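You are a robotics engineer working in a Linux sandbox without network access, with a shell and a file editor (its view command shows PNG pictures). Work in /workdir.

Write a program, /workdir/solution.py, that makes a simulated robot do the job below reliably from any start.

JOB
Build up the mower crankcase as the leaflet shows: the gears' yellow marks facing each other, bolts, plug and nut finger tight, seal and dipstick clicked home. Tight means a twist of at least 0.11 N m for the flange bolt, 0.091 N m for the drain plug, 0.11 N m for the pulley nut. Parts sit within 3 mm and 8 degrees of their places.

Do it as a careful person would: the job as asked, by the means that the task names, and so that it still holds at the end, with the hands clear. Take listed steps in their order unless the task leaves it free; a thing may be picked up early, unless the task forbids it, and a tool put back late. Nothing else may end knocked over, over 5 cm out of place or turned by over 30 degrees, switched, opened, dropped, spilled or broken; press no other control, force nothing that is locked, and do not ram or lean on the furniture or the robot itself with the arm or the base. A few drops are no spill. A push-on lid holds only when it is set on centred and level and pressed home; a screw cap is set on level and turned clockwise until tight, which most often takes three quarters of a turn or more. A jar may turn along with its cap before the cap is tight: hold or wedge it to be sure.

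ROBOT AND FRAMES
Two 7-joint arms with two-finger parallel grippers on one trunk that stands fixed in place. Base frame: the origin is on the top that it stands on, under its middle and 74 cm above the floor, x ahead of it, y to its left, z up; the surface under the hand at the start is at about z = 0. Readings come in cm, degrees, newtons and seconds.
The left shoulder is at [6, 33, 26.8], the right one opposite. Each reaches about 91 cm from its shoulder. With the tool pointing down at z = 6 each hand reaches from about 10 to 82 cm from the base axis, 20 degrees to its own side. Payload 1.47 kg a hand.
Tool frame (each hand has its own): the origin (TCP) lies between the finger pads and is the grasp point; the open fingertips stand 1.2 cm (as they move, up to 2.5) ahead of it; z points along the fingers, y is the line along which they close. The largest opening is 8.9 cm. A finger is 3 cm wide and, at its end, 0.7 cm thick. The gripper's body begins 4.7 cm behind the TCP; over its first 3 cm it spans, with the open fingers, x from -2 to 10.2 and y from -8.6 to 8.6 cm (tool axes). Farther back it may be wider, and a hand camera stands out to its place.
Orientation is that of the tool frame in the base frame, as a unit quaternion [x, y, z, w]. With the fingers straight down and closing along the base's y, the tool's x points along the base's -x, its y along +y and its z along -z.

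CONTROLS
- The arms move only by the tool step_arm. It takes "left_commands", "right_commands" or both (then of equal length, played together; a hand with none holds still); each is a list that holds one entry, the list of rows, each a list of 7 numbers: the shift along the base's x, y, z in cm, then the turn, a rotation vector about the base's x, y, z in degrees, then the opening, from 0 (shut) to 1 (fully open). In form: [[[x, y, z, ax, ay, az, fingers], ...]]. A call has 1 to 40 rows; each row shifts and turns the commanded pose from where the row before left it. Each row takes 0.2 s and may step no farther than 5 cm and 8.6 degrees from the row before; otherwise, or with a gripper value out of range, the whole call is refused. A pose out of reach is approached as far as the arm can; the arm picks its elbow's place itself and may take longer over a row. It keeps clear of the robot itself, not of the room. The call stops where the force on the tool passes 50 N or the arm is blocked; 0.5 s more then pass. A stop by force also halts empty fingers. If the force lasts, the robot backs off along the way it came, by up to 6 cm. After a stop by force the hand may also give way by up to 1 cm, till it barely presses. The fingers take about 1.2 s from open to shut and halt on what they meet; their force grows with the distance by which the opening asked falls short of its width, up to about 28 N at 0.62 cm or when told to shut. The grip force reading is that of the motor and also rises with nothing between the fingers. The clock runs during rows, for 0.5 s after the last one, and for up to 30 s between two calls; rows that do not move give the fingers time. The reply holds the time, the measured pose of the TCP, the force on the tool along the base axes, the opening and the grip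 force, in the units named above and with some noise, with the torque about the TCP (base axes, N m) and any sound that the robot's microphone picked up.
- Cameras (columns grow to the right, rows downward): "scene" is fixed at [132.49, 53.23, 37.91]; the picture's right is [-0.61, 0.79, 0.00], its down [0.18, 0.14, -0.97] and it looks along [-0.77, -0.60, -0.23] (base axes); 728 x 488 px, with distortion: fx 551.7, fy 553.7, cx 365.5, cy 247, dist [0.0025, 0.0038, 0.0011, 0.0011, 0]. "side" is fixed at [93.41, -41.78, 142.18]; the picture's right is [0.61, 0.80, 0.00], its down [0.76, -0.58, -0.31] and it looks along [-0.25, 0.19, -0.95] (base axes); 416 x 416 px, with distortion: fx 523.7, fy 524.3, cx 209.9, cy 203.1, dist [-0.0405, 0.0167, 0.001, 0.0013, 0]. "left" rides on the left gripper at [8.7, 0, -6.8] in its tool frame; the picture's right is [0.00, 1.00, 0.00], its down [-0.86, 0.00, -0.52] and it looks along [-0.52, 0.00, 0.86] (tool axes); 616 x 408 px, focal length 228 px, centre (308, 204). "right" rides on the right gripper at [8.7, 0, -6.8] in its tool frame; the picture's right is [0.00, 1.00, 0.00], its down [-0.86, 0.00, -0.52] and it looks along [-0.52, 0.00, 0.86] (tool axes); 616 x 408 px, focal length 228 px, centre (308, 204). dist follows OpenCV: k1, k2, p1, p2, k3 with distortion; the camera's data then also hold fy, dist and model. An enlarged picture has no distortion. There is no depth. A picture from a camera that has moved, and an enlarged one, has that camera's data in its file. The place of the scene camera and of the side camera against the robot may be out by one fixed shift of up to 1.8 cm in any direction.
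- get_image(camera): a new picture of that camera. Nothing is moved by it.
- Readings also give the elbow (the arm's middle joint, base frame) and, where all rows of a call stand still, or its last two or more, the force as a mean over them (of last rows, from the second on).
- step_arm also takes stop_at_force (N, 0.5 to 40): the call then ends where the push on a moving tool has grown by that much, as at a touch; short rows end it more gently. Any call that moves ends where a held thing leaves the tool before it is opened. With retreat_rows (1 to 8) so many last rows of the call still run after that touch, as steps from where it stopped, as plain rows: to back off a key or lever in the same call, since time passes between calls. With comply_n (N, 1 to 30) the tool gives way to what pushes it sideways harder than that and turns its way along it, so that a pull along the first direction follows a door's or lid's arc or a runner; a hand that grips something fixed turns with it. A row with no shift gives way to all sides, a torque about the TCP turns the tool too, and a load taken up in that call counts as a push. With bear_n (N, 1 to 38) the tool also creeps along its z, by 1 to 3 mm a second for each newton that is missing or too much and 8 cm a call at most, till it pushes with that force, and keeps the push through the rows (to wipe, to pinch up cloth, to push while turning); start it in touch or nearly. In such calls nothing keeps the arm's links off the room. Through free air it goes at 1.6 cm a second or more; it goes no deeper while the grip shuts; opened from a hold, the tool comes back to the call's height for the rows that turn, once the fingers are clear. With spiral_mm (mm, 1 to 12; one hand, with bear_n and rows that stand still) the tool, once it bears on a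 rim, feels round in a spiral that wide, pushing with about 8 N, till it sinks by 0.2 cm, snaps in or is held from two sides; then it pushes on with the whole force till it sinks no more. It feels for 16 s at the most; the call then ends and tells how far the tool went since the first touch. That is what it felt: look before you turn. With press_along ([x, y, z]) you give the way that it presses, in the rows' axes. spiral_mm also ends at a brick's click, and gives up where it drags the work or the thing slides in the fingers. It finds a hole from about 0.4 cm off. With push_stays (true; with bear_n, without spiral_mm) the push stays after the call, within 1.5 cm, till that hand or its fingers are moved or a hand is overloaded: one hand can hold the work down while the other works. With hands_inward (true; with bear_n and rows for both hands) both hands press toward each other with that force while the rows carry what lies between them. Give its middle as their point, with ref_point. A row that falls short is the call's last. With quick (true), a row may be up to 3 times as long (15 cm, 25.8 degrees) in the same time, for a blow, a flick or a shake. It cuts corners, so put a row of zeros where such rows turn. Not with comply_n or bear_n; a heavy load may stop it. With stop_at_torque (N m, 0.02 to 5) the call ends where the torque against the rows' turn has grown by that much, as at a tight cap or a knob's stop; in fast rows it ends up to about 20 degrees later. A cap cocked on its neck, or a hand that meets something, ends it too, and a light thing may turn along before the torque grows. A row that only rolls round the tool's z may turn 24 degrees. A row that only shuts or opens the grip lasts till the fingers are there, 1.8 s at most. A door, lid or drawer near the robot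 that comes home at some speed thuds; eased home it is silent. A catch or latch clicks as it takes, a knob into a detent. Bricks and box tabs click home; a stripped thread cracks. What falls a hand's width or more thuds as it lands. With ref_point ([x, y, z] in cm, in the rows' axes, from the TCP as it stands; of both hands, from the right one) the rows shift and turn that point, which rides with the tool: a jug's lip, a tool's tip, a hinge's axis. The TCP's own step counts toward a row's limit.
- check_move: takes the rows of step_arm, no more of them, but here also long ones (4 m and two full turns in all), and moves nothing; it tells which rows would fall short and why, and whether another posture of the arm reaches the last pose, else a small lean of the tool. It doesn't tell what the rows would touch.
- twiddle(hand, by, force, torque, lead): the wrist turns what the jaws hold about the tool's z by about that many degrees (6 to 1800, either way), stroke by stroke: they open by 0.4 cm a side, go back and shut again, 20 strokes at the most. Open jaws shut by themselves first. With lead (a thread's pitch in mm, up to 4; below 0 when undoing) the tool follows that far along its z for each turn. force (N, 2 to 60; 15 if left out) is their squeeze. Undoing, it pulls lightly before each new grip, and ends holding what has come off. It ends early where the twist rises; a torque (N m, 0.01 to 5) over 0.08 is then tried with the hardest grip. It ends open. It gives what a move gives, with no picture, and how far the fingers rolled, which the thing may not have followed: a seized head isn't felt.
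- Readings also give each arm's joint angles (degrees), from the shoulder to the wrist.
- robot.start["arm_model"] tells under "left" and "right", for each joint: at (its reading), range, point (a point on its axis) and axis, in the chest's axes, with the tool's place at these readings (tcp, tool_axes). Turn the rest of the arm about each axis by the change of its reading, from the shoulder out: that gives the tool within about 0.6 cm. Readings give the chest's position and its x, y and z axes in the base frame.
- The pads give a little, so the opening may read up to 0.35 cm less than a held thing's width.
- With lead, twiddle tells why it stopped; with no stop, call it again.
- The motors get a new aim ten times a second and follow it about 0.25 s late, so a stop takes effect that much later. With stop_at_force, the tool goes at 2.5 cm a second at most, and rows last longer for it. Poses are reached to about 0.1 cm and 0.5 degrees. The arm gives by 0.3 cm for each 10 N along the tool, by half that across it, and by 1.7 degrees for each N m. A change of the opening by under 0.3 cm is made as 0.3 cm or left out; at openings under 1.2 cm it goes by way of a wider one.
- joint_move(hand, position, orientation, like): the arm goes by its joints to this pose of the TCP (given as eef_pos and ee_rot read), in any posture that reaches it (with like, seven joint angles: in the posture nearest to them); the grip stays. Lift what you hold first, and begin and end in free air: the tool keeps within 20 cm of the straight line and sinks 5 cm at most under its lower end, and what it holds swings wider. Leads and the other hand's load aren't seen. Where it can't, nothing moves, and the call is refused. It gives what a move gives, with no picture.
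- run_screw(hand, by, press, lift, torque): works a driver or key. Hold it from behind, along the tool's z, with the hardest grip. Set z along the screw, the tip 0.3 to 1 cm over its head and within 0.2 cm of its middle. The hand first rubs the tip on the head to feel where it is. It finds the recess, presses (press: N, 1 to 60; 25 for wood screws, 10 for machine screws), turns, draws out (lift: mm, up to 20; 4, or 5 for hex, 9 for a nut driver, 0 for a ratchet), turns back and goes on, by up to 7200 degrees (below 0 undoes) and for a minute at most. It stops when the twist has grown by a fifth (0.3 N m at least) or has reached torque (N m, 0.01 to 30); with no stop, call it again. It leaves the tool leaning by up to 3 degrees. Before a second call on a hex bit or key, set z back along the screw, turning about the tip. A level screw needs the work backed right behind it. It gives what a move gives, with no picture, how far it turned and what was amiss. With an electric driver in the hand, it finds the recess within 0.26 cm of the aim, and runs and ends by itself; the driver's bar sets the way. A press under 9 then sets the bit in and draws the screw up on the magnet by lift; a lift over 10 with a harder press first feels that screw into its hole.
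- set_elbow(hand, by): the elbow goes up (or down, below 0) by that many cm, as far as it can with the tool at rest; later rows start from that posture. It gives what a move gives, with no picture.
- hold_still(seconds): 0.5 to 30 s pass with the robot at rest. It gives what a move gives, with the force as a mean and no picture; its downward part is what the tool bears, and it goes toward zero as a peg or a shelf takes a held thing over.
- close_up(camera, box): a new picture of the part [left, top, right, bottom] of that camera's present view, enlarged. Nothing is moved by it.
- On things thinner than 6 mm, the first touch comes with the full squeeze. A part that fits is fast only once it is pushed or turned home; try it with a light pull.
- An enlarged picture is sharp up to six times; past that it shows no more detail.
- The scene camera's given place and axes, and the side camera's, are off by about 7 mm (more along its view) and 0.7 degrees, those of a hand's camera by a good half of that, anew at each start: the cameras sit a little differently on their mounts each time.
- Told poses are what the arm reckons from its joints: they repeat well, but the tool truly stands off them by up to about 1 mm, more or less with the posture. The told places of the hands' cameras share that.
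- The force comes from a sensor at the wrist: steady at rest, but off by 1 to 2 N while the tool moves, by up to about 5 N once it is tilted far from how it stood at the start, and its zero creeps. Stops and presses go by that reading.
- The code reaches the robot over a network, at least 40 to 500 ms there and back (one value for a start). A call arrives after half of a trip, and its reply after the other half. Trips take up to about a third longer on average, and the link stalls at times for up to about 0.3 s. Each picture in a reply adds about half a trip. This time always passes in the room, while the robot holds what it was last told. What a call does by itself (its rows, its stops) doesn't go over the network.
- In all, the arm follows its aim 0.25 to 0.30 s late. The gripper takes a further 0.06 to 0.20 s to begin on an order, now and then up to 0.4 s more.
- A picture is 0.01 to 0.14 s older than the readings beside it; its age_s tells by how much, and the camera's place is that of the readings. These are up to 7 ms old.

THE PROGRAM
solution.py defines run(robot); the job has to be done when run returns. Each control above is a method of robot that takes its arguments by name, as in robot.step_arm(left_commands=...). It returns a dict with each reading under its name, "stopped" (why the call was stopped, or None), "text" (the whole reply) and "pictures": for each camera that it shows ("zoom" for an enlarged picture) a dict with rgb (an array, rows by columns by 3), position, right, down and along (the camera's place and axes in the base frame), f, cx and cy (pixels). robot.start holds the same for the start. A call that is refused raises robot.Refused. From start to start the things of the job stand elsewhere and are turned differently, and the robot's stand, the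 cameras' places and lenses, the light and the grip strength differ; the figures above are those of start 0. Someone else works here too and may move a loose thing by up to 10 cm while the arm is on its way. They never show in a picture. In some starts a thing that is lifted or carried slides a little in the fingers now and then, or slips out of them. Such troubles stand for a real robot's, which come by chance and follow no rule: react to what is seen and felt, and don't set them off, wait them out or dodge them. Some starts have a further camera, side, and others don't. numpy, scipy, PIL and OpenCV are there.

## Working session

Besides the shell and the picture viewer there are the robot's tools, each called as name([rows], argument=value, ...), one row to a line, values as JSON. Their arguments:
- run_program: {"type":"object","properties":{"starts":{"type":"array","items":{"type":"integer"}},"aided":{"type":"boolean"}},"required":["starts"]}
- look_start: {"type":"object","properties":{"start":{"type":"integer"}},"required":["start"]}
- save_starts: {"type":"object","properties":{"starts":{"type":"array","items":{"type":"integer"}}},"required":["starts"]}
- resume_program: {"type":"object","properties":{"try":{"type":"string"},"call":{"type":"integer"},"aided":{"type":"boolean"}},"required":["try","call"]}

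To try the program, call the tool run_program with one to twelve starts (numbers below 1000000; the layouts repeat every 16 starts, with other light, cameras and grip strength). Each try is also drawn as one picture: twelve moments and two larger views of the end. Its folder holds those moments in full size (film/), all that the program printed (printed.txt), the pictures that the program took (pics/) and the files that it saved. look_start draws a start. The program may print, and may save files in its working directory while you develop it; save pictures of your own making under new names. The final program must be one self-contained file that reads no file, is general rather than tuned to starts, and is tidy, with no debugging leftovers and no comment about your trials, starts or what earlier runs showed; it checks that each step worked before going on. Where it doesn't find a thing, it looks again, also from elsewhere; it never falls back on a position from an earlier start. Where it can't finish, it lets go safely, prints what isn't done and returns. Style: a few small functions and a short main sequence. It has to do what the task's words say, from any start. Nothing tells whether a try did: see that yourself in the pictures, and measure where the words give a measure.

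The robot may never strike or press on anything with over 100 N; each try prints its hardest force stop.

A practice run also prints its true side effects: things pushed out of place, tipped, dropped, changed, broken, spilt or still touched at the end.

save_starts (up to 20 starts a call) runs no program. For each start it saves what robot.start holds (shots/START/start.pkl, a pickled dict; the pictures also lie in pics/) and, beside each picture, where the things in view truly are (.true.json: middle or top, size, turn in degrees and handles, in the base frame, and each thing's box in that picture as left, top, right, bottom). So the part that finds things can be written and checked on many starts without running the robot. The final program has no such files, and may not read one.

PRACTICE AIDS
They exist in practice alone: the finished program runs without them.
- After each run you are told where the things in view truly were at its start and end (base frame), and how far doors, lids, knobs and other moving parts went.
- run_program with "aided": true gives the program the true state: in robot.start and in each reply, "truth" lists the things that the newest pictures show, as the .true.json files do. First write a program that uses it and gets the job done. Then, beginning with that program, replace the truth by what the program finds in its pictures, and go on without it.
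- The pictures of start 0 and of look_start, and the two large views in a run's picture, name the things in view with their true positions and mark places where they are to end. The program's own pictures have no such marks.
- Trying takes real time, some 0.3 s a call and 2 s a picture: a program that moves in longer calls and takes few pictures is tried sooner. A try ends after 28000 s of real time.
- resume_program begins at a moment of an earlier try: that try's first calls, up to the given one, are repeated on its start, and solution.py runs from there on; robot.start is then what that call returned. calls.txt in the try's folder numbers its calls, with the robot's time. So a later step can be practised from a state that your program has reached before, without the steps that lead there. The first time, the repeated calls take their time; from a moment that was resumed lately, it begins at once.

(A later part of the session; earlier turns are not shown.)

```bash
cd /workdir; cat src/f_bench.py src/g_grasps.py src/h_handling.py
```

```text
# ---------------------------------------------------------------- the bench

class Bench:
    """Both hands, the case, the parts that lie about and those that are built in."""

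    def __init__(self, robot):
        readings = dict(robot.start)
        self.hands = [Hand(robot, name, readings) for name in ('left', 'right')]
        self.case, self.loose, self.built = shift(50), [], []
        self.ground, self.strays = Relief(self.case), itertools.cycle((0, -3, 1.5))

    def relief(self, without=None):
        return self.ground.with_parts(thing for thing in self.loose + self.built if thing is not without)

    def other(self, hand):
        return self.hands[hand is self.hands[0]]

    def park(self, hand):
        if hand.aim[1, 3] * hand.side < 47 or hand.aim[2, 3] < 25:
            hand.travel(downward((44, 48 * hand.side, 30), 180), self.relief())

    def bring(self, hand, goal):
        """Takes the hand to the goal after the other one has made room."""
        self.park(self.other(hand))
        hand.travel(goal, self.relief())

    def sight(self, hand, place):
        """The case's pose as it shows round this place from where the hand now stands."""
        top = ([Thing(Part('case', '', CASE, pieces=[CASE.marks[:, :3]]), self.case)]
               + [thing for thing in self.built if thing.part in (GASKET, COVER)])[-1]
        near = carry(top.pose, top.part.shape.marks[:, :3])
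        view = hand.look(near[np.argsort(norm((near - place)[:, :2]))[:len(near) // 3]], 0.3)
        if hand.load:
            view.blind |= view.silhouette(carry(hand.pose, hand.load.points), 3)
        expected = hand.case @ inv(self.case) @ top.pose
        seen, score = fit(top.part.shape, expected, [view], (.1, .1, .02, 0, 0, .1), shift(*place))
        return seen @ inv(expected) @ hand.case if score > 0.4 else hand.case

    def get_bearings(self):
        """Finds the case and, on it, how each camera really sits on its hand."""
        for hand in self.hands:
            self.bring(hand, downward((44, 5 * hand.side, 32), 180, 15))
            view = hand.look(box_corners(50, 0, 12, 24, 0) + RIM * Z)
            case = scan(CASE, [shift(50) @ turn(Z, yaw) for yaw in range(-12, 13, 3)], view, 16, 0.3)[0]
            views = [(hand.pose, view)]
            for place, yaw in (((0, 0, 24), 90), ((0, 0, 24), 270), ((-3, 20 * hand.side, 28), 180)):
                self.bring(hand, downward(carry(case, place), yaw))
                views.append((hand.pose, hand.look(carry(case, CASE.marks[:, :3]), 1.5)))
            hand.camera, hand.case, error = calibrate(views, case)
            if error > 1.5:
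                raise Failure('the crankcase was not found')
            self.case, self.ground = hand.case, Relief(hand.case)

    def survey(self):
        """Looks the whole board over, each time from other places, and notes where the loose parts lie."""
        views, board = [], carry(self.case, np.mgrid[-15:16, -40:41, 1:2].reshape(3, -1).T)
        stray = next(self.strays)
        for hand in sorted(self.hands, key=lambda hand: abs(hand.aim[1, 3])):
            tiles = []
            for x, y in ((11, 11), (-8, 11), (-8, 35), (10, 35)):
                middle = carry(self.case, (x + stray, (y + stray) * hand.side, 0))
                self.bring(hand, downward(middle + (-7, 0, 32), 180, 15))
                tiles.append(hand.look(box_corners(*middle[:2], 12, 15, 0), 0))
            wood = [view.sample(tints(view), view.project(board[view.shows(board)])[None])[0] for view in tiles]
            for view in tiles:
                view.wood = hand.wood = np.median(np.vstack(wood), 0)
            views += tiles
        wanted = [part for part in KIT if sum(thing.part is part for thing in self.built) < part.count]
        self.loose = inventory(views, self.case, wanted)

    def viewpoints(self, thing):
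        """A hand and two poses for it, from which its camera sees the thing from above and aslant."""
        relief, around, open_hand = self.relief(), self.relief(thing), gripper(FULL_GAP)
        for height, hiding in itertools.product(np.arange(6, 25, 2) + 1.5 * thing.part.radius, (0.1, 0.4)):
            for hand in sorted(self.hands, key=lambda hand: -hand.side * thing.middle[1]):
                now = heading(-hand.aim[:3, 0])
                for yaw in sorted(range(0, 360, 30), key=lambda yaw: abs(wrap(yaw - now))):
                    aslant = downward(thing.middle + height * Z, yaw)
                    poses = [aslant @ turn(Y, 10) @ shift(-8), aslant]
                    if all(relief.clearance(pose, open_hand) > 2 and hand.joints_for(pose) is not None
                           and around.hidden(thing, (pose @ hand.camera)[:3, 3]) < hiding for pose in poses):
                        return hand, poses
        raise OutOfSight(f'no hand gets near the {thing.part.name}')

    def regard(self, thing, margin):
        """Two close views of the thing, and the hand that took them."""
        hand, poses = self.viewpoints(thing)
        views = []
        for pose in poses:
            self.bring(hand, pose)
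            views.append(hand.look(thing.points, margin))
        return hand, views

    def inspect(self, thing):
        """Replaces a loose thing by what a close look from two sides shows there, if anything."""
        try:
            hand, views = self.regard(thing, 2.5)
        except OutOfSight:
            return None
        finally:
            self.loose.remove(thing)
        masks = free_colours(views[0], self.case, [other for other in self.loose if other.part not in SMALL])
        seen = [found for part in (SMALL if thing.vague else [thing.part])
                for found in candidates(part, views, masks[part.colour], hand.case, thing.pose)]
        seen = [found for found in seen if norm((found.middle - thing.middle)[:2]) < 2.5 and found.score > 0.33]
        if seen:
            best = max(seen, key=lambda found: found.score - 0.03 * norm((found.middle - thing.middle)[:2]))
            self.loose = [other for other in self.loose if not other.same(best)] + [best]
            return best
        return None

    def find(self, part):
        """A loose part of this kind, freshly seen, with its neighbours known."""
        for _ in range(3):
            while True:
                likely = [thing for thing in self.loose if (part in SMALL if thing.vague else thing.part is part)]
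                if not likely:
                    break
                found = self.inspect(max(likely, key=lambda thing: thing.score))
                if found and found.part is part:
                    for other in [other for other in self.loose if other.vague and other.gap_to(found) < 2.5]:
                        if other in self.loose:
                            self.inspect(other)
                    return min((thing for thing in self.loose if thing.part is part and not thing.vague),
                               key=lambda thing: norm(thing.middle - found.middle))
            self.survey()
        raise Failure(f'the {part.name} is nowhere to be seen')


# ---------------------------------------------------------------- grasps

class Grasp:
    """Where the tool stands in a part's frame, the width that it closes on, and how poor a hold that is."""

    def __init__(self, tool, width, cost=0.0):
        self.tool, self.width, self.cost = tool, width, cost


ROUND, FLATS = range(0, 360, 15), range(0, 360, 60)
# From above: the width, the lowest and the highest place for the fingertips, and the tool's yaws.
HANDLES = {
    CRANK_GEAR: (2.9, 1.1, 1.3, ROUND), CAMSHAFT: (1.4, 4.2, 4.8, ROUND), SPOOL: (1.24, 0.5, 1.0, ROUND),
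    GOVERNOR_GEAR: (3.9, 0.25, 0.5, np.arange(0, 360, 22.5)), THRUST_WASHER: (3.4, -0.3, 0.08, ROUND),
    BEARING: (4.0, 0.6, 0.75, ROUND), DOWEL: (1.0, 1.5, 1.8, ROUND), COVER: (4.4, 2.0, 2.3, (0, 180)),
    BOLT: (1.3, 2.9, 3.05, FLATS), SEAL: (3.2, 0.4, 0.55, ROUND), DIPSTICK: (2.0, 4.5, 5.0, ROUND),
    PLUG: (1.6, 1.25, 1.5, FLATS), PULLEY: (5.4, 0.15, 1.3, ROUND), PULLEY_WASHER: (2.96, -0.2, 0.08, ROUND),
    NUT: (1.64, 0.3, 0.55, FLATS)}
# By the lower end, which leaves the top to the other hand: the width and how far up the pads may come.
STEMS = {BOLT: (0.76, 2.45), DOWEL: (1.0, 1.2), DIPSTICK: (0.4, 3.25), PLUG: (0.94, 0.78), SPOOL: (1.8, 0.7)}


def top_grasps(part):
    width, lowest, highest, yaws = HANDLES[part]
    for yaw, share in itertools.product(yaws, (0, 0.5, 1)):
        tips = lowest + share * (highest - lowest)
        yield Grasp(downward((*(CRANK if part is COVER else (0, 0)), tips + fingertip(width)), yaw), width, 0.6 * share)


def stem_grasps(thing):
    """Grasps by the lower end of a part that lies on its side, with its top away from the camera, or on its head."""
    width, station = STEMS[thing.part]
    for flip in [np.eye(4)] + [thing.part.flip] * (thing.part is DOWEL):
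        pose = thing.pose @ flip
        lean = tilt(pose)
        for yaw in ROUND if lean > 150 else ():
            yield Grasp(flip @ turn(Z, yaw) @ shift(z=station - fingertip(width)), width)
        for angle, depth in itertools.product({max(lean, 72), 72, 81, 90, 100, 110}, (0.8, 0.6, 0.45, 0.3, 0.2)):
            margin = 1.55 + thing.part.radius * abs(np.tan(np.radians(angle - 90)))
            if abs(angle - lean) < 35 and angle < 115:
                tool = downward((0, 0, station), heading(-pose[2, :2]), -angle)
                yield Grasp(flip @ tool @ shift(margin, 0, depth - fingertip(width)), width,
                            0.01 * abs(angle - 90) + 0.005 * abs(angle - lean) + 0.25 / depth)


def loose_grasps(thing):
    """Any grasps from above on two spots that face each other, good enough to lay a part elsewhere."""
    along, points = heading(thing.pose[:3, 2]), thing.points
    for yaw, slide, depth in itertools.product(ROUND, np.arange(-2.5, 2.6, 0.5), (0.55, 0.8, 1.1, 1.4, 1.8)):
        tool = downward((*thing.middle[:2], points[:, 2].max() - depth), along + yaw) @ shift(slide)
        local = carry(inv(tool), points)
        held = local[(np.abs(local[:, 0]) < 1.55) & (local[:, 2] < 0)]
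        if len(held) < 10:
            continue
        one, other = (held[side * held[:, 1] > (side * held[:, 1]).max() - 0.04].mean(0) for side in (1, -1))
        (x, y, z), (dx, width, dz) = (one + other) / 2, one - other
        if np.hypot(dx, dz) < 0.15 * width < 1.1 and abs(x) < 1.3 and z < -0.2:
            cost = 0.006 * abs(wrap(yaw, 180)) + 0.2 * abs(x) - 0.2 / z + 0.1 * width
            yield Grasp(inv(thing.pose) @ tool @ shift(0, y, -fingertip(width)), width, cost)


def strain(hand, pose):
    """How awkward it is for the arm to stand here and a little higher; infinite if it cannot."""
    joints = hand.joints_for(pose)
    if joints is None or hand.joints_for(shift(z=5) @ pose) is None:
        return np.inf
    return 0.02 * max(joints[1] - 45, 0) + 0.002 * abs(joints[6]) + 0.02 * max(abs(joints[6]) - 150, 0)


def pick_options(bench, thing, grasps, hands):
    """The grasps that have room round the thing, each with a hand and an opening, the best first."""
    relief, options = bench.relief(thing), []
    for grasp in grasps:
        pose = thing.pose @ grasp.tool
        for spare in (1.4, 0.9, 0.5):
            room = relief.leeway(pose, gripper(grasp.width + spare, grasp.width)) if tilt(pose) > 130 else -1
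            if room >= 0:
                options.append((grasp.cost + 0.12 / (min(room, spare / 2) + 0.04), grasp, grasp.width + spare))
    best = {}
    for cost, grasp, opening in sorted(options, key=lambda option: option[0]):
        best.setdefault(grasp, (cost, opening))
    options = [(cost + strain(hand, thing.pose @ grasp.tool), hand, grasp, opening)
               for grasp, (cost, opening) in itertools.islice(best.items(), 80) for hand in hands]
    return sorted((option for option in options if option[0] < np.inf), key=lambda option: option[0])


def placing(bench, hand, seat, grasp):
    """The best way for this hand to seat a part held so: its cost, the part's pose, and how far it has to drop."""
    relief, points, options = bench.relief().grown(0.1), gripper(grasp.width + 0.6, grasp.width), []
    for pose in seat.poses(hand.case):
        tool = pose @ grasp.tool
        drop = max(0.1 - relief.clearance(tool, points), 0)
        if drop < seat.drop:
            room = relief.leeway(shift(z=drop) @ tool, points)
            options.append((drop + 0.1 / (room + 0.1) + strain(hand, shift(z=drop) @ tool), pose, drop))
    return min(options, key=lambda option: option[0], default=(np.inf, None, 0))


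# ---------------------------------------------------------------- picking, passing on, laying down

def measure(hand):
    """Finds how the held part now lies in the fingers."""
    part, tool = hand.load.part, hand.pose
    view = hand.look(carry(tool, hand.load.points), 0.9)
    pose, pads = hand.held, tool @ shift(z=fingertip(hand.gap) - 0.4)
    if part.period == 60:
        pose = orient(part, fit(part.shape, pose, [view], (.1, .05, .15, 1, 3, 3), pads)[0], [view])
    near = fit(part.shape, pose, [view], (.08, .05, .15, 1.5, 3, 3), pads)
    far = fit(part.shape, pose, [view], (.25, .1, .5, 4, 10, 6), pads, searches=2)
    pose, score = far if far[1] > near[1] + 0.04 else near
    if score < 0.3:
        raise Failure(f'the {part.name} is not seen in the fingers')
    hand.load = Thing(part, inv(tool) @ (orient(part, pose, [view]) if part.flat else pose), score)


def close_on(hand, thing, width):
    """Shuts the fingers; the rubber seal is only pinched, so that it stays round."""
    hand.grip(width - 0.4 if thing.part is SEAL else 0)
    gap = hand.gap
    if not max(0.85 * width - 0.35, 0.08) < gap < 1.17 * width + 0.3:
        hand.grip(gap + 1)
        raise Failure(f'the fingers closed to {gap:.2f} cm on the {thing.part.name}')
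    hand.load = Thing(thing.part, inv(hand.pose) @ thing.pose)


def release(hand, spare=0.7):
    hand.load = None
    hand.grip(hand.gap + spare)


def confirm(hand, thing):
    """A last look at a thing that is about to be taken; it may have been moved."""
    view = hand.look(thing.points, 1.2)
    pose, score = fit(thing.part.shape, thing.pose, [view], (.12, .12, .03, .5, .5, 1.5))
    if score < 0.35 or norm(offset(thing.pose, pose)[:3]) > 0.5:
        raise Failure(f'the {thing.part.name} is not where it was seen')
    thing.pose = pose


def reach_for(hand, thing, grasp):
    if hand.feel(thing.pose @ grasp.tool) > 0.25:
        raise Failure(f'the fingers met something on the way to the {thing.part.name}')


def approach(bench, thing, hand, grasp, opening):
    hand.grip(opening)
    bench.bring(hand, thing.pose @ grasp.tool @ shift(z=-3.5))
    if bench.relief(thing).hidden(thing, (hand.pose @ hand.camera)[:3, 3]) < 0.35:
        confirm(hand, thing)
    reach_for(hand, thing, grasp)


def pick(bench, thing, hand, grasp, opening):
    approach(bench, thing, hand, grasp, opening)
    close_on(hand, thing, grasp.width)
    bench.loose.remove(thing)
    hand.go(shift(z=4) @ hand.aim, 0.8)


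def taking(giver, part, outward):
    """The best grasp by the top, the camera outward, on a part that the giver holds by its stem."""
    def cost(grasp):
        x, _, z = carry(inv(giver) @ part.pose @ grasp.tool, np.vstack(fingers(grasp.width)[::len(FINGER)])).T
        room = max(-1.55 - x[z < 2.6].max(initial=-9), z.min() - 2.5)
        return grasp.cost + 10 * max(0.25 - room, 0) - 5 * (part.pose @ grasp.tool)[:3, 0] @ outward
    return min(top_grasps(part.part), key=cost)


def meeting(bench, giver, taker):
    """Where to pass a part held by its stem, both hands leaning alike: the giver's pose and the taker's outside."""
    relief, lean = bench.relief().grown(1), (180 - tilt(giver.load.pose)) / 2
    outward = turn(X, taker.side * -lean)[:3, 1] * taker.side
    for y, z, x in itertools.product(np.array([20, 26, -20, -26]) * giver.side, (9, 12, 15, 18, 22), (0, -5, 5)):
        pose = shift(*carry(bench.case, (x, y, z))) @ turn(X, -giver.side * lean) @ downward((0, 0, 0), -90 * giver.side)
        part = Thing(giver.load.part, pose @ giver.load.pose)
        stand = part.pose @ taking(pose, part, outward).tool
        if all(relief.clearance(at, gripper(3)) > 2 and strain(hand, at) < 0.7
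               for hand, at in ((giver, pose), (taker, stand), (taker, stand @ shift(z=-10)))):
            return pose, outward
    raise Failure('the hands find no place to meet')


def pass_on(bench, giver):
    """The other hand takes the part by its top; gives that hand."""
    taker, part = bench.other(giver), giver.load.part
    if giver.load.pose[0, 2] > 0.5:
        giver.load.pose = giver.load.pose @ part.flip
    measure(giver)
    pose, outward = meeting(bench, giver, taker)
    bench.bring(giver, pose)
    thing = Thing(part, giver.held)
    grasp = taking(giver.pose, thing, outward)
    taker.grip(grasp.width + 2)
    taker.travel(thing.pose @ grasp.tool @ shift(z=-10), bench.relief())
    measure(giver)
    thing.pose = taker.case @ inv(giver.case) @ giver.held
    taker.go(thing.pose @ grasp.tool @ shift(z=-3), 2)
    view, pads = taker.look(thing.points, 1.2), taker.case @ inv(giver.case) @ giver.pose
    for piece in fingers(giver.gap)[::len(FINGER)]:
        view.blind |= view.silhouette(carry(pads, piece), 2) & ~view.silhouette(thing.points[-len(thing.points) // 2:])
    for spread in ((.15, .15, .15, 1, 3, 1), (.1, .1, .1, 2, 2, 2)):
        thing.pose = fit(part.shape, orient(part, thing.pose, [view]), [view], spread, frame(thing.middle, pads[:3, :3]))[0]
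    grasp = taking(pads, thing, outward)
    taker.go(thing.pose @ grasp.tool @ shift(z=-2), 1, rest=0)
    reach_for(taker, thing, grasp)
    close_on(taker, thing, grasp.width)
    release(giver, 1.8)
    giver.back_off(9)
    taker.back_off(3)
    return taker


def lay_down(bench, hand):
    """Lays the held part where both hands reach it: upright if it can stand, else with its top towards the robot."""
    part, relief, options = hand.load.part, bench.relief().grown(1), []
    for yaw, pitch in itertools.product(range(0, 360, 30), (0, -20, 20, -35, 35, -50, 50)):
        pose = downward((0, 0, 0), yaw, pitch) @ hand.load.pose
        lies = part in STEMS and (tilt(hand.load.pose) < 160 or part in (BOLT, DIPSTICK, PLUG))
        cost = abs(pitch) + 0.2 * abs(wrap(heading(pose[:3, 2]) - 180)) if lies else min(tilt(pose), 180 - tilt(pose))
        options.append((cost + 0.1 * abs(wrap(yaw - 180)), yaw, pitch))
    spots = [carry(bench.case, (x, y * side, 0))
             for x in np.arange(-10, 11, 2.5) for y in np.arange(17, 38, 2.5) for side in (1, -1)]
    for (_, yaw, pitch), spot in itertools.product(sorted(options), sorted(spots, key=lambda at: norm(at - 47 * X))):
        pose = downward(spot, yaw, pitch)
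        pose = shift(z=BOARD + 0.03 - carry(pose, hand.points())[:, 2].min()) @ pose
        thing = Thing(part, pose @ hand.load.pose)
        around = np.vstack([ring(share * (part.shape.size / 2 + 0.5), BOARD, *thing.middle[:2])[::10]
                            for share in (0.5, 1)])
        if (relief.clearance(pose, hand.points()) > 0 and abs(relief.above(around)).max() < 0.1
                and strain(hand, pose) < 0.8):
            bench.bring(hand, shift(z=2) @ pose)
            hand.feel(shift(z=-0.2) @ pose, 0.25)
            release(hand, 1.5)
            hand.rise(5)
            thing.vague = part in SMALL
            bench.loose.append(thing)
            return
    raise Failure(f'there is no room to lay the {part.name} down')


def fetch(bench, seat):
    """Picks a part for the seat; gives the hand that holds it by its top, or None if it had to be laid better first."""
    thing = bench.find(seat.part)
    if seat.part in (DOWEL, NUT) and tilt(thing.pose) > 90:
        thing.pose = thing.pose @ seat.part.flip
    if tilt(thing.pose) < 48:
        options = pick_options(bench, thing, top_grasps(seat.part), bench.hands)[:160 // len(seat.yaws)]
        costs = [cost + placing(bench, hand, seat, grasp)[0] for cost, hand, grasp, _ in options]
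        if min(costs, default=np.inf) < np.inf:
            _, hand, grasp, opening = options[np.argmin(costs)]
            pick(bench, thing, hand, grasp, opening)
            return hand
    elif seat.part in STEMS:
        givers = [bench.other(hand) for hand in bench.hands
                  if placing(bench, hand, seat, next(top_grasps(seat.part)))[0] < np.inf]
        for _, hand, grasp, opening in pick_options(bench, thing, stem_grasps(thing), givers):
            pick(bench, thing, hand, grasp, opening)
            return pass_on(bench, hand)
    for _, hand, grasp, opening in pick_options(bench, thing, loose_grasps(thing), bench.hands):
        pick(bench, thing, hand, grasp, opening)
        return lay_down(bench, hand)
    raise Failure(f'the fingers have no room at the {seat.part.name}')
```

```bash
cd /workdir; cat src/i_gasket.py src/j_building.py src/z_main.py; cat dev/e9.py dev/fp.py dev/hooks.py dev/t_plan.py dev/lib.py dev/log.py dev/views.py
```

```text
# ---------------------------------------------------------------- the gasket, which may only be held by its faces

HOOK_PITCH, HOOK_GAP = 36, 1.0


def edge_grip(end, roll, pitch=0, gap=0.2):
    """The tool, in the gasket's frame, with its lower pad at the lower edge of an end band."""
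    return (turn(Z, end) @ shift(y=-8.77) @ turn(X, -90 - pitch)
            @ shift(0, -gap / 2, 0.45 - fingertip(gap)) @ turn(Z, roll))


def take_gasket(bench, seat):
    """Slides one finger under an end of the gasket that stands free, shuts on its faces and lifts it level."""
    thing, options = bench.find(GASKET), []
    relief = bench.relief(thing)
    for hand, end, roll in itertools.product(bench.hands, (0, 180), (0, 180)):
        hooked = thing.pose @ edge_grip(end, roll, HOOK_PITCH, HOOK_GAP)
        room = relief.leeway(shift(z=0.15) @ hooked, gripper(HOOK_GAP))
        cost = min(strain(hand, shift(z=1) @ pose @ edge_grip(end, roll)) for pose in seat.poses(hand.case))
        if room >= 0.2:
            options.append((cost + strain(hand, hooked) - room - 0.2 * hooked[0, 0], hand, end, roll))
    cost, hand, end, roll = min(options, key=lambda option: option[0], default=(np.inf, None, 0, 0))
    if cost == np.inf:
        raise Failure('no finger gets under the gasket')
    inward = (thing.pose @ turn(Z, end))[:3, 1] * [1, 1, 0]
    hand.grip(HOOK_GAP)
    bench.bring(hand, shift(*3 * Z - 1.5 * inward) @ thing.pose @ edge_grip(end, roll, HOOK_PITCH, HOOK_GAP))
    confirm(hand, thing)
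    hooked = thing.pose @ edge_grip(end, roll, HOOK_PITCH, HOOK_GAP)
    hand.feel(shift(*0.4 * Z - 1.2 * inward) @ hooked)
    hand.feel(shift(*-0.2 * Z - 1.2 * inward) @ hooked, 0.1, 3)
    higher = hand.pose[2, 3] + 0.07 - hooked[2, 3]
    hand.feel(shift(*higher * Z + (0.1 - 1.4 * higher) * inward) @ hooked, 0.3)
    hand.opening = 0
    hand.rows([np.r_[-0.07 * Z, 0, 0, 0]] * 3 + [np.zeros(6)] * 2)
    hand.go(shift(z=6) @ thing.pose @ edge_grip(end, roll), 0.4)
    if hand.gap < 0.08:
        raise Failure('the fingers missed the gasket')
    hand.load = Thing(GASKET, inv(edge_grip(end, roll)))
    bench.loose.remove(thing)
    return hand


def greenness(pose, view):
    """The share of the gasket's band that looks green if it lies at this pose."""
    band = carry(pose, dotted(rounded_box(5.06, 8.41, 2.5, 0.2), 0.3)[:, :3])
    return view.sample(np.float32(colours(view)['green']), view.project(band[view.shows(band)])[None]).mean()


def watch(hand, watcher):
    """Finds how the gasket lies in the fingers with the other hand's camera."""
    tool = watcher.case @ inv(hand.case) @ hand.pose
    view = watcher.look(carry(tool, hand.load.points), 1.5)
    fits = [fit(GASKET.shape, tool @ hand.load.pose, [view], (size, .05, size, 1, 6 * size, .5), tool, 2)
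            for size in (0.15, 0.4, 0.8)]
    pose, score = max(fits, key=lambda found: found[1] + greenness(found[0], view))
    if score < 0.35 or greenness(pose, view) < 0.6:
        raise Failure('the gasket is not seen in the fingers')
    hand.load = Thing(GASKET, inv(tool) @ pose, score)


def lay_gasket(bench, hand, seat):
    """Sets the gasket on the dowels, its far end on the rim, and draws the lower finger out."""
    watcher = bench.other(hand)
    pose = min(seat.poses(hand.case), key=lambda pose: strain(hand, shift(z=1) @ pose @ inv(hand.load.pose)))
    tool = pose @ inv(hand.load.pose)
    pose = shift(z=0.47) @ nudge(pose, np.r_[0, 0, 0, 2.5 * np.cross(Z, tool[:3, 2])])
    bench.bring(hand, shift(z=seat.top + 1.5 - RIM) @ tool)
    seat.served = True
    hand.feel(shift(z=1.6) @ pose @ inv(hand.load.pose))
    watcher.travel(downward(carry(bench.case, (-7, 0, 28)), 180, 15), bench.relief())
    for height in (1.3, 0):
        watch(hand, watcher)
        hand.feel(shift(z=height) @ pose @ inv(hand.load.pose), 0.15, 4)
    release(hand, 0.35)
    hand.back_off(4)
    bench.park(watcher)


# ---------------------------------------------------------------- building in

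class Seat:
    """Where a part belongs.

    entry: the height at which it starts to meet its mate. top: the height at which it is clear of everything.
    free: the height down to which it goes before it has to be pressed or screwed. lead: its thread's pitch in mm.
    yaws: the turns in which it may sit. drop: how far it may slide down by itself where the hand cannot follow.
    """

    def __init__(self, part, place, z, entry, top=None, free=None, lead=0, yaws=range(0, 360, 30), drop=0.5):
        self.part, self.place, self.entry, self.top = part, np.array([*place, z]), entry, top or entry
        self.free, self.lead, self.yaws, self.drop = free or z, lead, yaws, drop
        self.served, self.fast = False, free is None

    def poses(self, case):
        return [case @ shift(*self.place) @ turn(Z, yaw) for yaw in self.yaws]


SHAFT_END = CRANK_STEPS[-1][1]
SEATS = [
    Seat(CRANK_GEAR, CRANK, 7.63, 9.4, SHAFT_END, yaws=[0], drop=2),
    Seat(CAMSHAFT, CAM_BORE, 4.95, 6.8, 7.2, yaws=[0]),
    Seat(GOVERNOR_GEAR, GOVERNOR_PIN, 7.6, 10.25, yaws=np.arange(0, 360, 22.5)),
    Seat(SPOOL, GOVERNOR_PIN, 9.0, 10.25),
    Seat(THRUST_WASHER, CRANK, 9.43, 13.5, SHAFT_END, drop=1.5),
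    Seat(BEARING, CRANK, 9.63, 13.5, SHAFT_END),
    *[Seat(DOWEL, hole, 8.3, RIM) for hole in DOWEL_HOLES],
    Seat(GASKET, (0, 0), RIM, 10.7, SHAFT_END, yaws=[0, 180]),
    Seat(COVER, (0, 0), LID, 11.0, SHAFT_END, yaws=[0]),
    *[Seat(BOLT, hole, 8.7, 11.28, free=9.5, lead=1.25) for hole in BOLT_HOLES],
    Seat(SEAL, CRANK, 12.13, 13.5, SHAFT_END, free=12.7),
    Seat(DIPSTICK, DIPSTICK_HOLE, 7.74, 11.78, free=8.4),
    Seat(PLUG, DRAIN_HOLE, 11.13, 12.03, free=11.8, lead=1.25),
    Seat(PULLEY, CRANK, 13.5, 15.5, SHAFT_END, yaws=[0]),
    Seat(PULLEY_WASHER, CRANK, 15.5, SHAFT_END),
    Seat(NUT, CRANK, 15.8, SHAFT_END, free=16.8, lead=1.5)]
TIGHT_FITS = (BEARING, DOWEL)
TWIST = 0.18


def line_up(bench, hand, seat):
    """Brings the held part to just over its mate; gives the height to which the hand can take it."""
    measure(hand)
    _, pose, drop = placing(bench, hand, seat, Grasp(inv(hand.load.pose), hand.gap + 0.2))
    if pose is None:
        raise Failure(f'the {seat.part.name} lies badly in the fingers')
    bench.bring(hand, shift(z=seat.top + 0.9 - pose[2, 3]) @ pose @ inv(hand.load.pose))
    seat.served = True
    measure(hand)
    lowest = max(seat.free, pose[2, 3] + drop)
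    pose = bench.sight(hand, pose[:3, 3]) @ inv(hand.case) @ pose
    for height in sorted({seat.top + 0.25, seat.entry + 0.6, seat.entry + 0.2}, reverse=True):
        if lowest < height < hand.held[2, 3] - 0.2:
            hand.feel(shift(z=height - pose[2, 3]) @ pose @ inv(hand.load.pose))
    return lowest


def lower(hand, seat, lowest):
    """Takes the held part down, feeling round where it stands on a rim; tells whether it got there."""
    for force in (5, 6, 20, 38) if seat.part in TIGHT_FITS else (5, 6, 12):
        beyond = 0.03 * force if lowest == seat.free else 0
        hand.sink(hand.held[2, 3] - lowest + beyond, force)
        if hand.held[2, 3] < lowest + (0.05 if seat.part in TIGHT_FITS else 0.2):
            break
        if force < 7 and not (seat.part in TIGHT_FITS and hand.held[2, 3] < seat.entry - 0.35):
            hand.rows([np.zeros(6)] * 3, bear_n=8, spiral_mm=3, press_along=[0, 0, -1])
    measure(hand)
    return hand.held[2, 3] < max(lowest + 0.25, seat.entry - 0.6 if seat.part in TIGHT_FITS else 0)


def screw_in(hand, seat):
    """Turns the part between the fingers until it is tight."""
    hand.load = None
    for _ in range(3):
        reply = hand.call('twiddle', hand=hand.name, by=1800, force=15, torque=TWIST, lead=seat.lead)
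        hand.aim, hand.opening = hand.pose, hand.gap
        seat.fast = 'rose to the torque' in reply['text']
        if seat.fast or reply['stopped']:
            break


def deliver(bench, seat):
    """Fetches the part and leaves it in its seat."""
    if seat.part is GASKET:
        return lay_gasket(bench, take_gasket(bench, seat), seat)
    hand = fetch(bench, seat) or fetch(bench, seat)
    if hand is None:
        raise Failure(f'the {seat.part.name} lies badly')
    for _ in range(3):
        if lower(hand, seat, line_up(bench, hand, seat)):
            screw_in(hand, seat) if seat.lead else release(hand)
            return hand.rise(4)
        hand.rise(seat.top + 1.5 - hand.held[2, 3], 0.5)
    raise Failure(f'the {seat.part.name} does not go in')


def examine(bench, seat):
    """The part as it is seen in its seat, or None."""
    part = seat.part
    hand, views = bench.regard(Thing(part, seat.poses(bench.case)[0]), 2)
    seen, pose = [], seat.poses(hand.case)[0]
    for height in np.arange(0, seat.entry + 0.4 - pose[2, 3], 0.4):
        guess = shift(z=height) @ pose
        found, score = fit(part.shape, orient(part, guess, views) if part.period == 60 else guess, views,
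                           (.05, .05, .2, 2, 2, 3))
        found = orient(part, found, views) if part.mark else found
        seen.append(Thing(part, bench.case @ inv(hand.case) @ found, score - 0.02 * height))
    best = max(seen, key=lambda thing: thing.score)
    if part is GASKET and greenness(hand.case @ inv(bench.case) @ best.pose, views[0]) < 0.5:
        return None
    return best if best.score > 0.35 else None


def is_home(bench, seat, thing):
    errors = [offset(pose, thing.pose) for pose in seat.poses(bench.case)]
    x, y, z, *_, yaw = min(errors, key=lambda error: abs(error[5]))
    return (seat.fast and np.hypot(x, y) < 0.25 and abs(z) < 0.15 and (len(seat.yaws) > 2 or abs(yaw) < 7)
            and np.radians(tilt(thing.pose)) * seat.part.radius < 0.15)


# For pressing with the fingertips: the opening and the places on the part's top.
PRESSES = {GOVERNOR_GEAR: (1.2, [(0, 0)]), GASKET: (1.3, DOWEL_HOLES), COVER: (3.4, [CRANK])}


def press(bench, seat, thing, force):
    """Pushes the part down with the fingertips, leaning the hand where the shaft's end would meet its palm."""
    gap, places = PRESSES.get(seat.part, (2.3 if tuple(seat.place[:2]) == CRANK else 0, [(0, 0)]))
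    relief, points = bench.relief(), gripper(gap)
    for place in places:
        top = carry(bench.case, seat.place + [*place, seat.part.height])
        poses = [downward(top, yaw, pitch) @ shift(1.25 * np.sign(pitch), 0, -fingertip(gap))
                 for yaw in range(0, 360, 30) for pitch in (0, 34)]
        options = [(strain(hand, pose) + 0.02 * (180 - tilt(pose)), hand, pose) for pose in poses
                   if relief.clearance(shift(z=0.15) @ pose, points) > 0 for hand in bench.hands]
        cost, hand, pose = min(options, key=lambda option: option[0], default=(np.inf, None, None))
        if cost == np.inf:
            raise Failure(f'there is no room to press the {seat.part.name}')
        pose, above = hand.case @ inv(bench.case) @ pose, thing.points[:, 2].max() - top[2] + 1
        hand.grip(gap)
        bench.bring(hand, shift(z=max(above, seat.top + 1 - top[2])) @ pose)
        hand.feel(shift(z=above - 0.5) @ pose)
        hand.sink(above + 0.03 * force, force)
        seat.fast = seat.fast or hand.pose[2, 3] < pose[2, 3] + 0.2
        hand.rise(max(4, seat.top + 1 - top[2]))


def tighten(bench, seat, thing):
    for _, hand, grasp, opening in pick_options(bench, thing, top_grasps(seat.part), bench.hands):
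        approach(bench, Thing(seat.part, hand.case @ inv(bench.case) @ thing.pose), hand, grasp, opening)
        screw_in(hand, seat)
        return hand.rise(4)
    raise Failure(f'the fingers have no room at the {seat.part.name}')


# ---------------------------------------------------------------- the job

def recover(bench):
    """After a failure: both hands draw back, and what they hold is laid down."""
    for hand in bench.hands:
        hand.aim = hand.pose
        if hand.load and hand.gap < 0.08:
            hand.load = None
        if hand.pose[2, 3] < 24:
            hand.move(hand.aim @ shift(z=-4) if tilt(hand.aim) < 150 else shift(z=4) @ hand.aim, 1.0)
    for hand in bench.hands:
        if hand.load:
            lay_down(bench, hand)


def install(bench, seat):
    """Builds one part in and goes on with it until it is seen to be home."""
    forces, trouble = itertools.chain([40 if seat.free > seat.place[2] else 15], itertools.repeat(40)), None
    for _ in range(10):
        try:
            if trouble:
                trouble = recover(bench)
            if not seat.served:
                deliver(bench, seat)
            thing = examine(bench, seat)
            if thing is None:
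                seat.served = False
            elif is_home(bench, seat, thing):
                return bench.built.append(thing)
            elif seat.lead:
                tighten(bench, seat, thing)
            else:
                press(bench, seat, thing, next(forces))
        except Failure as failure:
            trouble, seat.served = True, seat.served and not any(hand.load for hand in bench.hands)
            print(f'{failure}; trying again')
    raise Failure(f'the {seat.part.name} could not be built in')


def run(robot):
    bench = Bench(robot)
    try:
        bench.get_bearings()
        bench.survey()
        for seat in SEATS:
            install(bench, seat)
    except Failure as failure:
        print(f'Stopped: {failure}. Not done:', ', '.join(seat.part.name for seat in SEATS[len(bench.built):]))
        recover(bench)
    for hand in bench.hands:
        bench.park(hand)
_examine, _lower, _recover, _press, _lay = examine, lower, recover, press, lay_down
def examine(bench, seat):
    t = _examine(bench, seat)
    say(' EXAMINE', seat.part.name, t and (show(inv(bench.case) @ shift(*-bench.case[:3, :3] @ seat.place) @ t.pose), round(t.score, 2), is_home(bench, seat, t)))
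    return t
def lower(hand, seat, lowest):
    say(' LOWER from', show(hand.held), 'to', round(lowest, 2)); r = _lower(hand, seat, lowest); say(' LOWERED', r, show(hand.held)); return r
def press(bench, seat, thing, force):
    say(' PRESS', force); _press(bench, seat, thing, force); say(' PRESSED', seat.fast)
def lay_down(bench, hand):
    say(' LAY DOWN', hand.load.part.name); return _lay(bench, hand)
_print = print
def print(*a): say('FAIL', *a)
def run(robot):
    say('layout', layout(robot)); b = Bench(robot); bad = []
    try:
        b.get_bearings(); b.survey()
    except Exception:
        say(traceback.format_exc()); _print(traceback.format_exc()[-300:]); return
    for k, seat in enumerate(SEATS):
        say('STEP', k, seat.part.name, 'call', COUNT['call'], 't', b.hands[0].readings['time_s'])
        keep(kind='state', step=k, call=COUNT['call'], case=b.case, hands=[(h.camera, h.case, h.wood, h.aim, h.opening) for h in b.hands],
             things=[[(t.part.name, t.pose, t.score, t.vague) for t in g] for g in (b.loose, b.built)])
        try: install(b, seat)
        except Exception as e:
            say('GAVE UP', traceback.format_exc() if not isinstance(e, Failure) else e); bad.append(k)
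            if len(bad) > 3: break
            try: recover(b)
            except Exception: say('FAIL2', traceback.format_exc()); break
    _print('bad', bad, 'last', k)
    for h in b.hands: b.park(h)
FP={0: [50.7, 9.1, 29.3, 34.6, -30.6, 33.4], 1: [35.9, 15.7, 35.5, 37.3, -11.8, 32.1], 2: [37.2, 12.2, 33.6, 35.3, -16.9, 35.6], 3: [43.0, 17.0, 30.3, 35.0, -17.5, 35.6], 4: [36.0, 15.3, 31.5, 35.8, -16.0, 35.9], 5: [38.6, 6.7, 35.2, 32.6, -21.8, 37.2], 6: [33.6, 20.1, 37.9, 36.5, -14.4, 34.2], 7: [41.2, 21.0, 32.4, 36.5, -14.2, 31.7], 8: [37.6, 10.9, 34.2, 37.7, -26.8, 35.0], 9: [38.4, 7.9, 32.8, 36.9, -27.9, 36.8], 10: [40.2, 22.9, 28.6, 38.0, -9.4, 36.5], 11: [42.6, 18.0, 29.0, 35.9, -15.8, 37.3], 12: [40.5, 22.5, 30.8, 55.0, -33.1, 30.8], 13: [37.3, 12.1, 34.4, 37.1, -12.7, 38.0], 14: [31.8, 4.4, 38.6, 41.4, -34.3, 30.9], 15: [46.2, 2.3, 32.8, 37.0, -27.8, 33.2]}
def layout(robot): return min(FP,key=lambda k:norm(np.array(FP[k])-np.r_[robot.start['left_eef_pos'],robot.start['right_eef_pos']]))


# ================================================================ DEV HOOKS
import pickle, sys, time, traceback
np.set_printoptions(precision=2, suppress=True, linewidth=200)
def say(*a):
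    with open('out.txt', 'a') as f: print(*a, file=f)
def show(pose): return np.r_[pose[:3, 3], tilt(pose), heading(pose[:3, 2]), heading(pose[:3, 0])].round(2)
def who(skip=2):
    f, names = sys._getframe(skip), []
    while f and len(names) < 5 and f.f_code.co_name != 'run':
        names.append(f.f_code.co_name); f = f.f_back
    return '<'.join(n for n in names if n not in ('rows', 'move', '<listcomp>', '<genexpr>'))
COUNT = dict(call=0, view=0, fit=0, tag='')
_call, _look, _fit = Hand.call, Hand.look, fit
def call(self, control, **a):
    COUNT['call'] += 1
    try: r = _call(self, control, **a)
    except Failure as e:
        say(f"  #{COUNT['call']} t={self.readings['time_s']:.0f} {self.name[0]} {control} {who()} p={self.reading('eef_pos')} stopped SLIP {e} {'thud' in self.readings['text']}"); raise
    except self.robot.Refused as e:
        COUNT['call'] -= 1; say('  REFUSED', control, e, self.reading('eef_pos'), self.reading('joint angles'), {k: np.round(v, 2).tolist() for k, v in a.items() if k in ('position', 'orientation', 'like')}); raise
    if control not in ('close_up', 'get_image'):
        o = {k: v for k, v in a.items() if not k.endswith('commands') and k not in ('hand', 'position', 'orientation', 'like')}
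        n = [len(v[0]) for k, v in a.items() if k.endswith('commands')]
        extra = ' '.join(l for l in r['text'].split('\n') if not l.startswith(('left_', 'right_', 'time_s', 'chest')) and 'joints allow' not in l)
        say(f"  #{COUNT['call']} t={r['time_s']:.0f} {self.name[0]} {control}{n or ''} {o or ''} {who()} p={self.reading('eef_pos')} f={self.reading('ft_force')} g={self.gap} {extra[:400]}")
    return r
def look(self, *a, **k):
    v = _look(self, *a, **k); v.number = COUNT['view']; COUNT['view'] += 1
    with open('views.pkl', 'ab') as f:
        pickle.dump(dict(kind='view', number=v.number, png=cv2.imencode('.png', v.rgb)[1], f=v.f, centre=v.centre, pose=v.pose, tool=self.pose, gap=self.gap,
                         hand=self.name, case=self.case, wood=self.wood, blind=cv2.imencode('.png', v.blind)[1], who=who(), tag=COUNT['tag'], call=COUNT['call']), f)
    say(f'  view {v.number} {who()} f={v.f:.0f}')
    return v
def keep(**k):
    with open('views.pkl', 'ab') as f: pickle.dump(k, f)
_go = Hand.go
def go(self, *a, **k):
    _go(self, *a, **k)
    if k.get('rest', 1): say('     off', offset(self.aim, self.pose))
Hand.call, Hand.look, Hand.go = call, look, go
def fit(shape, pose, views, spread, *a, **k):
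    r = _fit(shape, pose, views, spread, *a, **k)
    w = who()
    if not w.startswith(('candidates', 'calibrate')):
        name = next((p.name for p in KIT if p.shape is shape), 'case')
        keep(kind='fit', name=name, start=pose, pose=r[0], score=r[1], views=[v.number for v in views], who=w)
        about = a[0] if a and a[0] is not None else np.eye(4)
        d = offset(pose, r[0])
        say(f'  fit {name} v{views[0].number} {w.split("<")[0]} s={r[1]:.2f} d={np.r_[d[:3] @ about[:3, :3], d[3:] @ about[:3, :3]]} -> {show(r[0])}')
    return r
_inspect, _pick = Bench.inspect, pick
def inspect(self, thing):
    r = _inspect(self, thing)
    say(f' inspect {thing.part.name}{"?" * thing.vague} {show(thing.pose)} ->', r and (r.part.name, show(r.pose), round(r.score, 2)))
    if r: keep(kind='fit', name=r.part.name, start=thing.pose, pose=r.pose, score=r.score, views=[COUNT['view'] - 2, COUNT['view'] - 1], who='inspect')
    return r
def pick(bench, thing, hand, grasp, opening):
    T = thing.pose @ grasp.tool
    say(f' pick {thing.part.name} {hand.name} tool {show(T)} in part {show(grasp.tool)} width {grasp.width:.2f} opening {opening:.2f} cost {grasp.cost:.2f} j {hand.joints_for(T).round()}')
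    return _pick(bench, thing, hand, grasp, opening)
Bench.inspect = inspect
def pictures_back(robot):
    robot.start.setdefault('pictures', {})
    for n in ('left', 'right'):
        if n not in robot.start['pictures']: robot.start['pictures'][n] = dict(cx=308., cy=204., f=robot.get_image(camera=n)['pictures'][n]['f'], rgb=np.zeros((408, 616, 3)))
import sys; sys.path.insert(0,'/workdir/dev')
import os; os.environ['OMP_NUM_THREADS']=os.environ['OPENBLAS_NUM_THREADS']='1'
from lib import *
PARTS={p.name:p for p in KIT}
st=int(sys.argv[1]); R=records(f'009_start{st}'); b=Bench(FakeRobot(st))
K=[r for r in R if r['kind']=='view'][-1]['case']; b.case=K; b.ground=Relief(K)
for h in b.hands: h.case=K
for seat in SEATS:
    t=time.process_time(); out=[]
    for h in b.hands:
        gs=[g for g in top_grasps(seat.part)]
        if len(seat.yaws)>2: gs=gs[:3]
        res=[(placing(b,h,seat,g),g) for g in gs]; ok=[r for r in res if r[0][0]<np.inf]
        if ok:
            (c,pose,drop),g=min(ok,key=lambda r:r[0][0]+r[1].cost); T=pose@g.tool
            out.append(f'{h.name[0]} {len(ok)}/{len(res)} cost {c:.2f} drop {drop:.2f} share {g.cost/.6} yaw {heading(-T[:3,0]):.0f} j {h.joints_for(shift(z=drop)@T).round()[[0,1,6]]}')
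        else: out.append(h.name+' NONE')
    print(seat.part.name,*out,f'{time.process_time()-t:.1f}s',sep=' | ')
    b.built.append(Thing(seat.part,seat.poses(K)[0]))
"""dev: loads src/*.py into one namespace and adds drawing helpers"""
import glob, os, sys, pickle, json, time
from util import *
for _f in sorted(glob.glob('/workdir/src/[a-y]_*.py')):
    exec(compile(open(_f).read(), _f, 'exec'))
def told(p):
    R=np.array([p['right'],p['down'],p['along']]).T
    u,_,v=np.linalg.svd(R)
    return frame(p['position'],u@v)
def draw(view,items,scale=2,gamma=.8,box=None):
    im=cv2.resize((255*(view.rgb[...,::-1]/255.)**gamma).astype('u1'),None,fx=scale,fy=scale,interpolation=cv2.INTER_CUBIC)
    for k,(shape,pose) in enumerate(items):
        pts,px,n=view.trace(shape,pose)
        if not len(px): continue
        c=view.contrast(px[:,None],n)[:,0]
        for p,cc in zip(px,c):
            cv2.circle(im,tuple(np.int32(((p+.5)*scale-.5)*8)),8,(0,255,0) if cc>.35 else (0,0,255),-1,cv2.LINE_AA,3)
    if box is not None:
        x0,y0,x1,y1=[int(max(b,0)*scale) for b in box]; im=im[y0:y1,x0:x1]
    return im
def show(pose): return np.r_[pose[:3,3],tilt(pose),heading(pose[:3,2]),heading(pose[:3,0])].round(3)
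def crisp(shape,pose,views):
    c=[]
    for v in views:
        pts,px,n=v.trace(shape,pose)
        if len(px): c.append(v.contrast(px[:,None],n)[:,0]**2)
    return np.concatenate(c).mean() if c else 0
def refine(make,g,cases,spread,keys=None,span=.06,rounds=2,n=7,searches=0):
    """cases: list of [views,pose]; scans each dimension"""
    for it in range(rounds):
        S=make(g)
        for c in cases: c[1]=fit(S,c[1],c[0],spread,searches=searches)[0]
        for k in keys or g:
            vals=g[k]+np.linspace(-span,span,n)
            sc=np.array([np.mean([crisp(S,T,v) for v,T in cases]) for S in (make({**g,k:x}) for x in vals)])
            i=int(np.argmax(sc)); x=vals[i]
            if 0<i<n-1: x+=(vals[1]-vals[0])*.5*(sc[i+1]-sc[i-1])/(2*sc[i]-sc[i-1]-sc[i+1]+1e-12)
            g[k]=round(float(x),3)
        span*=.6
    return g
def truth(st):
    T={}
    for f in glob.glob(f'/workdir/shots/{st}/pics/*.true.json'):
        for t in json.load(open(f))['things']: T[(t['name'],tuple(t['centre']))]=t
    return list(T.values())
def case_y(st): return [t for t in truth(st) if 'gasket' in t['name']][0]['centre'][1]+27.5
def calibrated(log,c,tags=('cal','case')):
    """views with calibrated poses; view.case is the case pose for that hand"""
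    V=[]
    for p in log:
        tool=frame(p['pos'],p['R']); v=View(p,tool@CAMERA); v.tool=tool; v.tag=p['tag']; v.hand=p['hand']; V.append(v)
    for hand in ('left','right'):
        cal=[v for v in V if v.hand==hand and v.tag in tags]
        cal=[v for v in cal if fit(CASE,shift(49.5,c),[v],(.8,.8,.8,.5,.5,.5),searches=2)[1]>.6]
        if len(cal)>=2: m,K,e=calibrate([(v.tool,v) for v in cal],shift(49.5,c))
        else: m,K,e=CAMERA,shift(49.5,c),-1
        for v in V:
            if v.hand==hand: v.pose=v.tool@m; v.case=K; v.mount=m; v.err=e
    return V
def survey(st): return calibrated(pickle.load(open(f'/workdir/data/survey{st}.pkl','rb')),case_y(st))
def aspic(v): return dict(rgb=v.rgb,position=v.pose[:3,3],right=v.pose[:3,0],down=v.pose[:3,1],along=v.pose[:3,2],f=v.f,cx=v.centre[0],cy=v.centre[1])
def circle_scan(cases,rs,zs):
    """cases: (view,pose of axis). mean contrast of circle (r,z)"""
    a=np.radians(np.arange(0,360,10.)); out=np.zeros((len(zs),len(rs)))
    R,Zz,A=np.meshgrid(rs,zs,a)
    P=np.stack([R*np.cos(A),R*np.sin(A),Zz],-1); T=np.stack([-np.sin(A),np.cos(A),0*A],-1)
    for v,pose in cases:
        px=v.project(carry(pose,P)); w=unit(v.project(carry(pose,P+.01*T))-px); n=(w[...,::-1]*[1,-1]).reshape(-1,2); px=px.reshape(-1,1,2)
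        c=np.concatenate([v.contrast(px[i:i+30000],n[i:i+30000]) for i in range(0,len(px),30000)])
        out+=(c.reshape(A.shape)**2).mean(-1)
    return out/len(cases)
def peaks(sc,rs,zs,n=8,size=(9,5)):
    m=(sc>=ndimage.maximum_filter(sc,size)); ij=np.argwhere(m); ij=ij[np.argsort(-sc[m])][:n]
    return sorted([(round(zs[i],2),round(rs[j],2),round(sc[i,j],2)) for i,j in ij])
def records(run):
    out=[]
    with open(f'/workdir/runs/{run}/views.pkl','rb') as f:
        while True:
            try: out.append(pickle.load(f))
            except EOFError: return out
def toview(r):
    v=View(dict(rgb=cv2.imdecode(r['png'],1),f=r['f'],cx=r['centre'][0]+.5,cy=r['centre'][1]+.5),r['pose'])
    v.blind=cv2.imdecode(r['blind'],0)
    for k in ('tool','gap','hand','case','wood','who','tag','number','call'): setattr(v,k,r[k])
    return v
def bgr(r): return cv2.imdecode(r['png'],1)[...,::-1]
def fitbox(im,w,h):
    s=min(w/im.shape[1],h/im.shape[0]); return cv2.resize(im,None,fx=s,fy=s,interpolation=cv2.INTER_AREA if s<1 else cv2.INTER_CUBIC)
class FakeRobot:
    def __init__(self,st): self.start=pickle.load(open(f'/workdir/shots/{st%16}/start.pkl','rb'))
    class Refused(Exception): pass
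import sys,re
# usage: log.py RUN [step ...] [-v]  condensed log
args=[a for a in sys.argv[1:] if not a.startswith('-')]; v='-v' in sys.argv
L=open(f'/workdir/runs/{args[0]}/out.txt').read().split('\n'); step=prev=None
for l in L:
    if l.startswith('STEP'): step=l.split()[1]
    if args[1:] and step not in args[1:]: continue
    if step is None and not l.startswith(('FAIL','Trace')): continue
    if l.startswith(('  view','    ','  File','During','Traceback')) and not (l.startswith('     off') and '-o' in sys.argv) or not l: continue
    if l.startswith('  #') and ('travel' in l or 'inspect' in l) and 'stopped' not in l and '-t' not in sys.argv: continue
    if not v and l.startswith('  #') and not re.search('stop|click|sound|thud|crack|spiral|bear|twiddle',l.replace("'stop_at_force'",'')): continue
    if l.startswith('  fit') and '-f' not in sys.argv: continue
    if l.startswith('  fit') and l.split(' s=')[0]==prev and '-ff' not in sys.argv: continue
    prev=l.split(' s=')[0]
    l=l.replace('np.float64','').replace('array','').replace("the force on the tool changed by as much as was asked; the commanded pose now lies on the row's line, as far along as the tool got",'TOUCH').replace("'press_along': [0, 0, -1]",'').replace(' hand)',')').replace('stopped in row','row')
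    l=re.sub(r'\s+',' ',l).replace('[ ','[').replace(' ]',']').replace('step_arm','').replace("{'stop_at_force': 6}",'')
    l=re.sub(r'(\w+)(<\w+)(<\w+)*',r'\1\2',l)
    print(l[:int(next((a[2:] for a in sys.argv if a.startswith('-w')),260))])
import sys; sys.path.insert(0,'/workdir/dev')
from lib import *
# views.py cols width RUN:n,n,.. ...  (n with trailing '-' = no overlay)
PARTS={p.name:p.shape for p in KIT}; PARTS['case']=CASE
cols,w=int(sys.argv[1]),int(sys.argv[2]); ims=[]; labels=[]
for a in sys.argv[3:]:
    run,ns=a.split(':'); R=records(run)
    for n in ns.split(','):
        k=int(n.rstrip('-')); v=toview([r for r in R if r['kind']=='view' and r['number']==k][0])
        F=[r for r in R if r['kind']=='fit' and k in r['views']]
        items=[] if n.endswith('-') or not F else [(lambda f:(PARTS[f['name']],f['pose']))(max(F,key=lambda f:f['score']))]
        ims.append(fitbox(draw(v,items,2 if w>700 else 1),w,w)); labels.append(f'{run.split("start")[1]}:{k} {v.who.split("<")[0]}')
montage(ims,cols,'/tmp/m.png',labels=labels)
```

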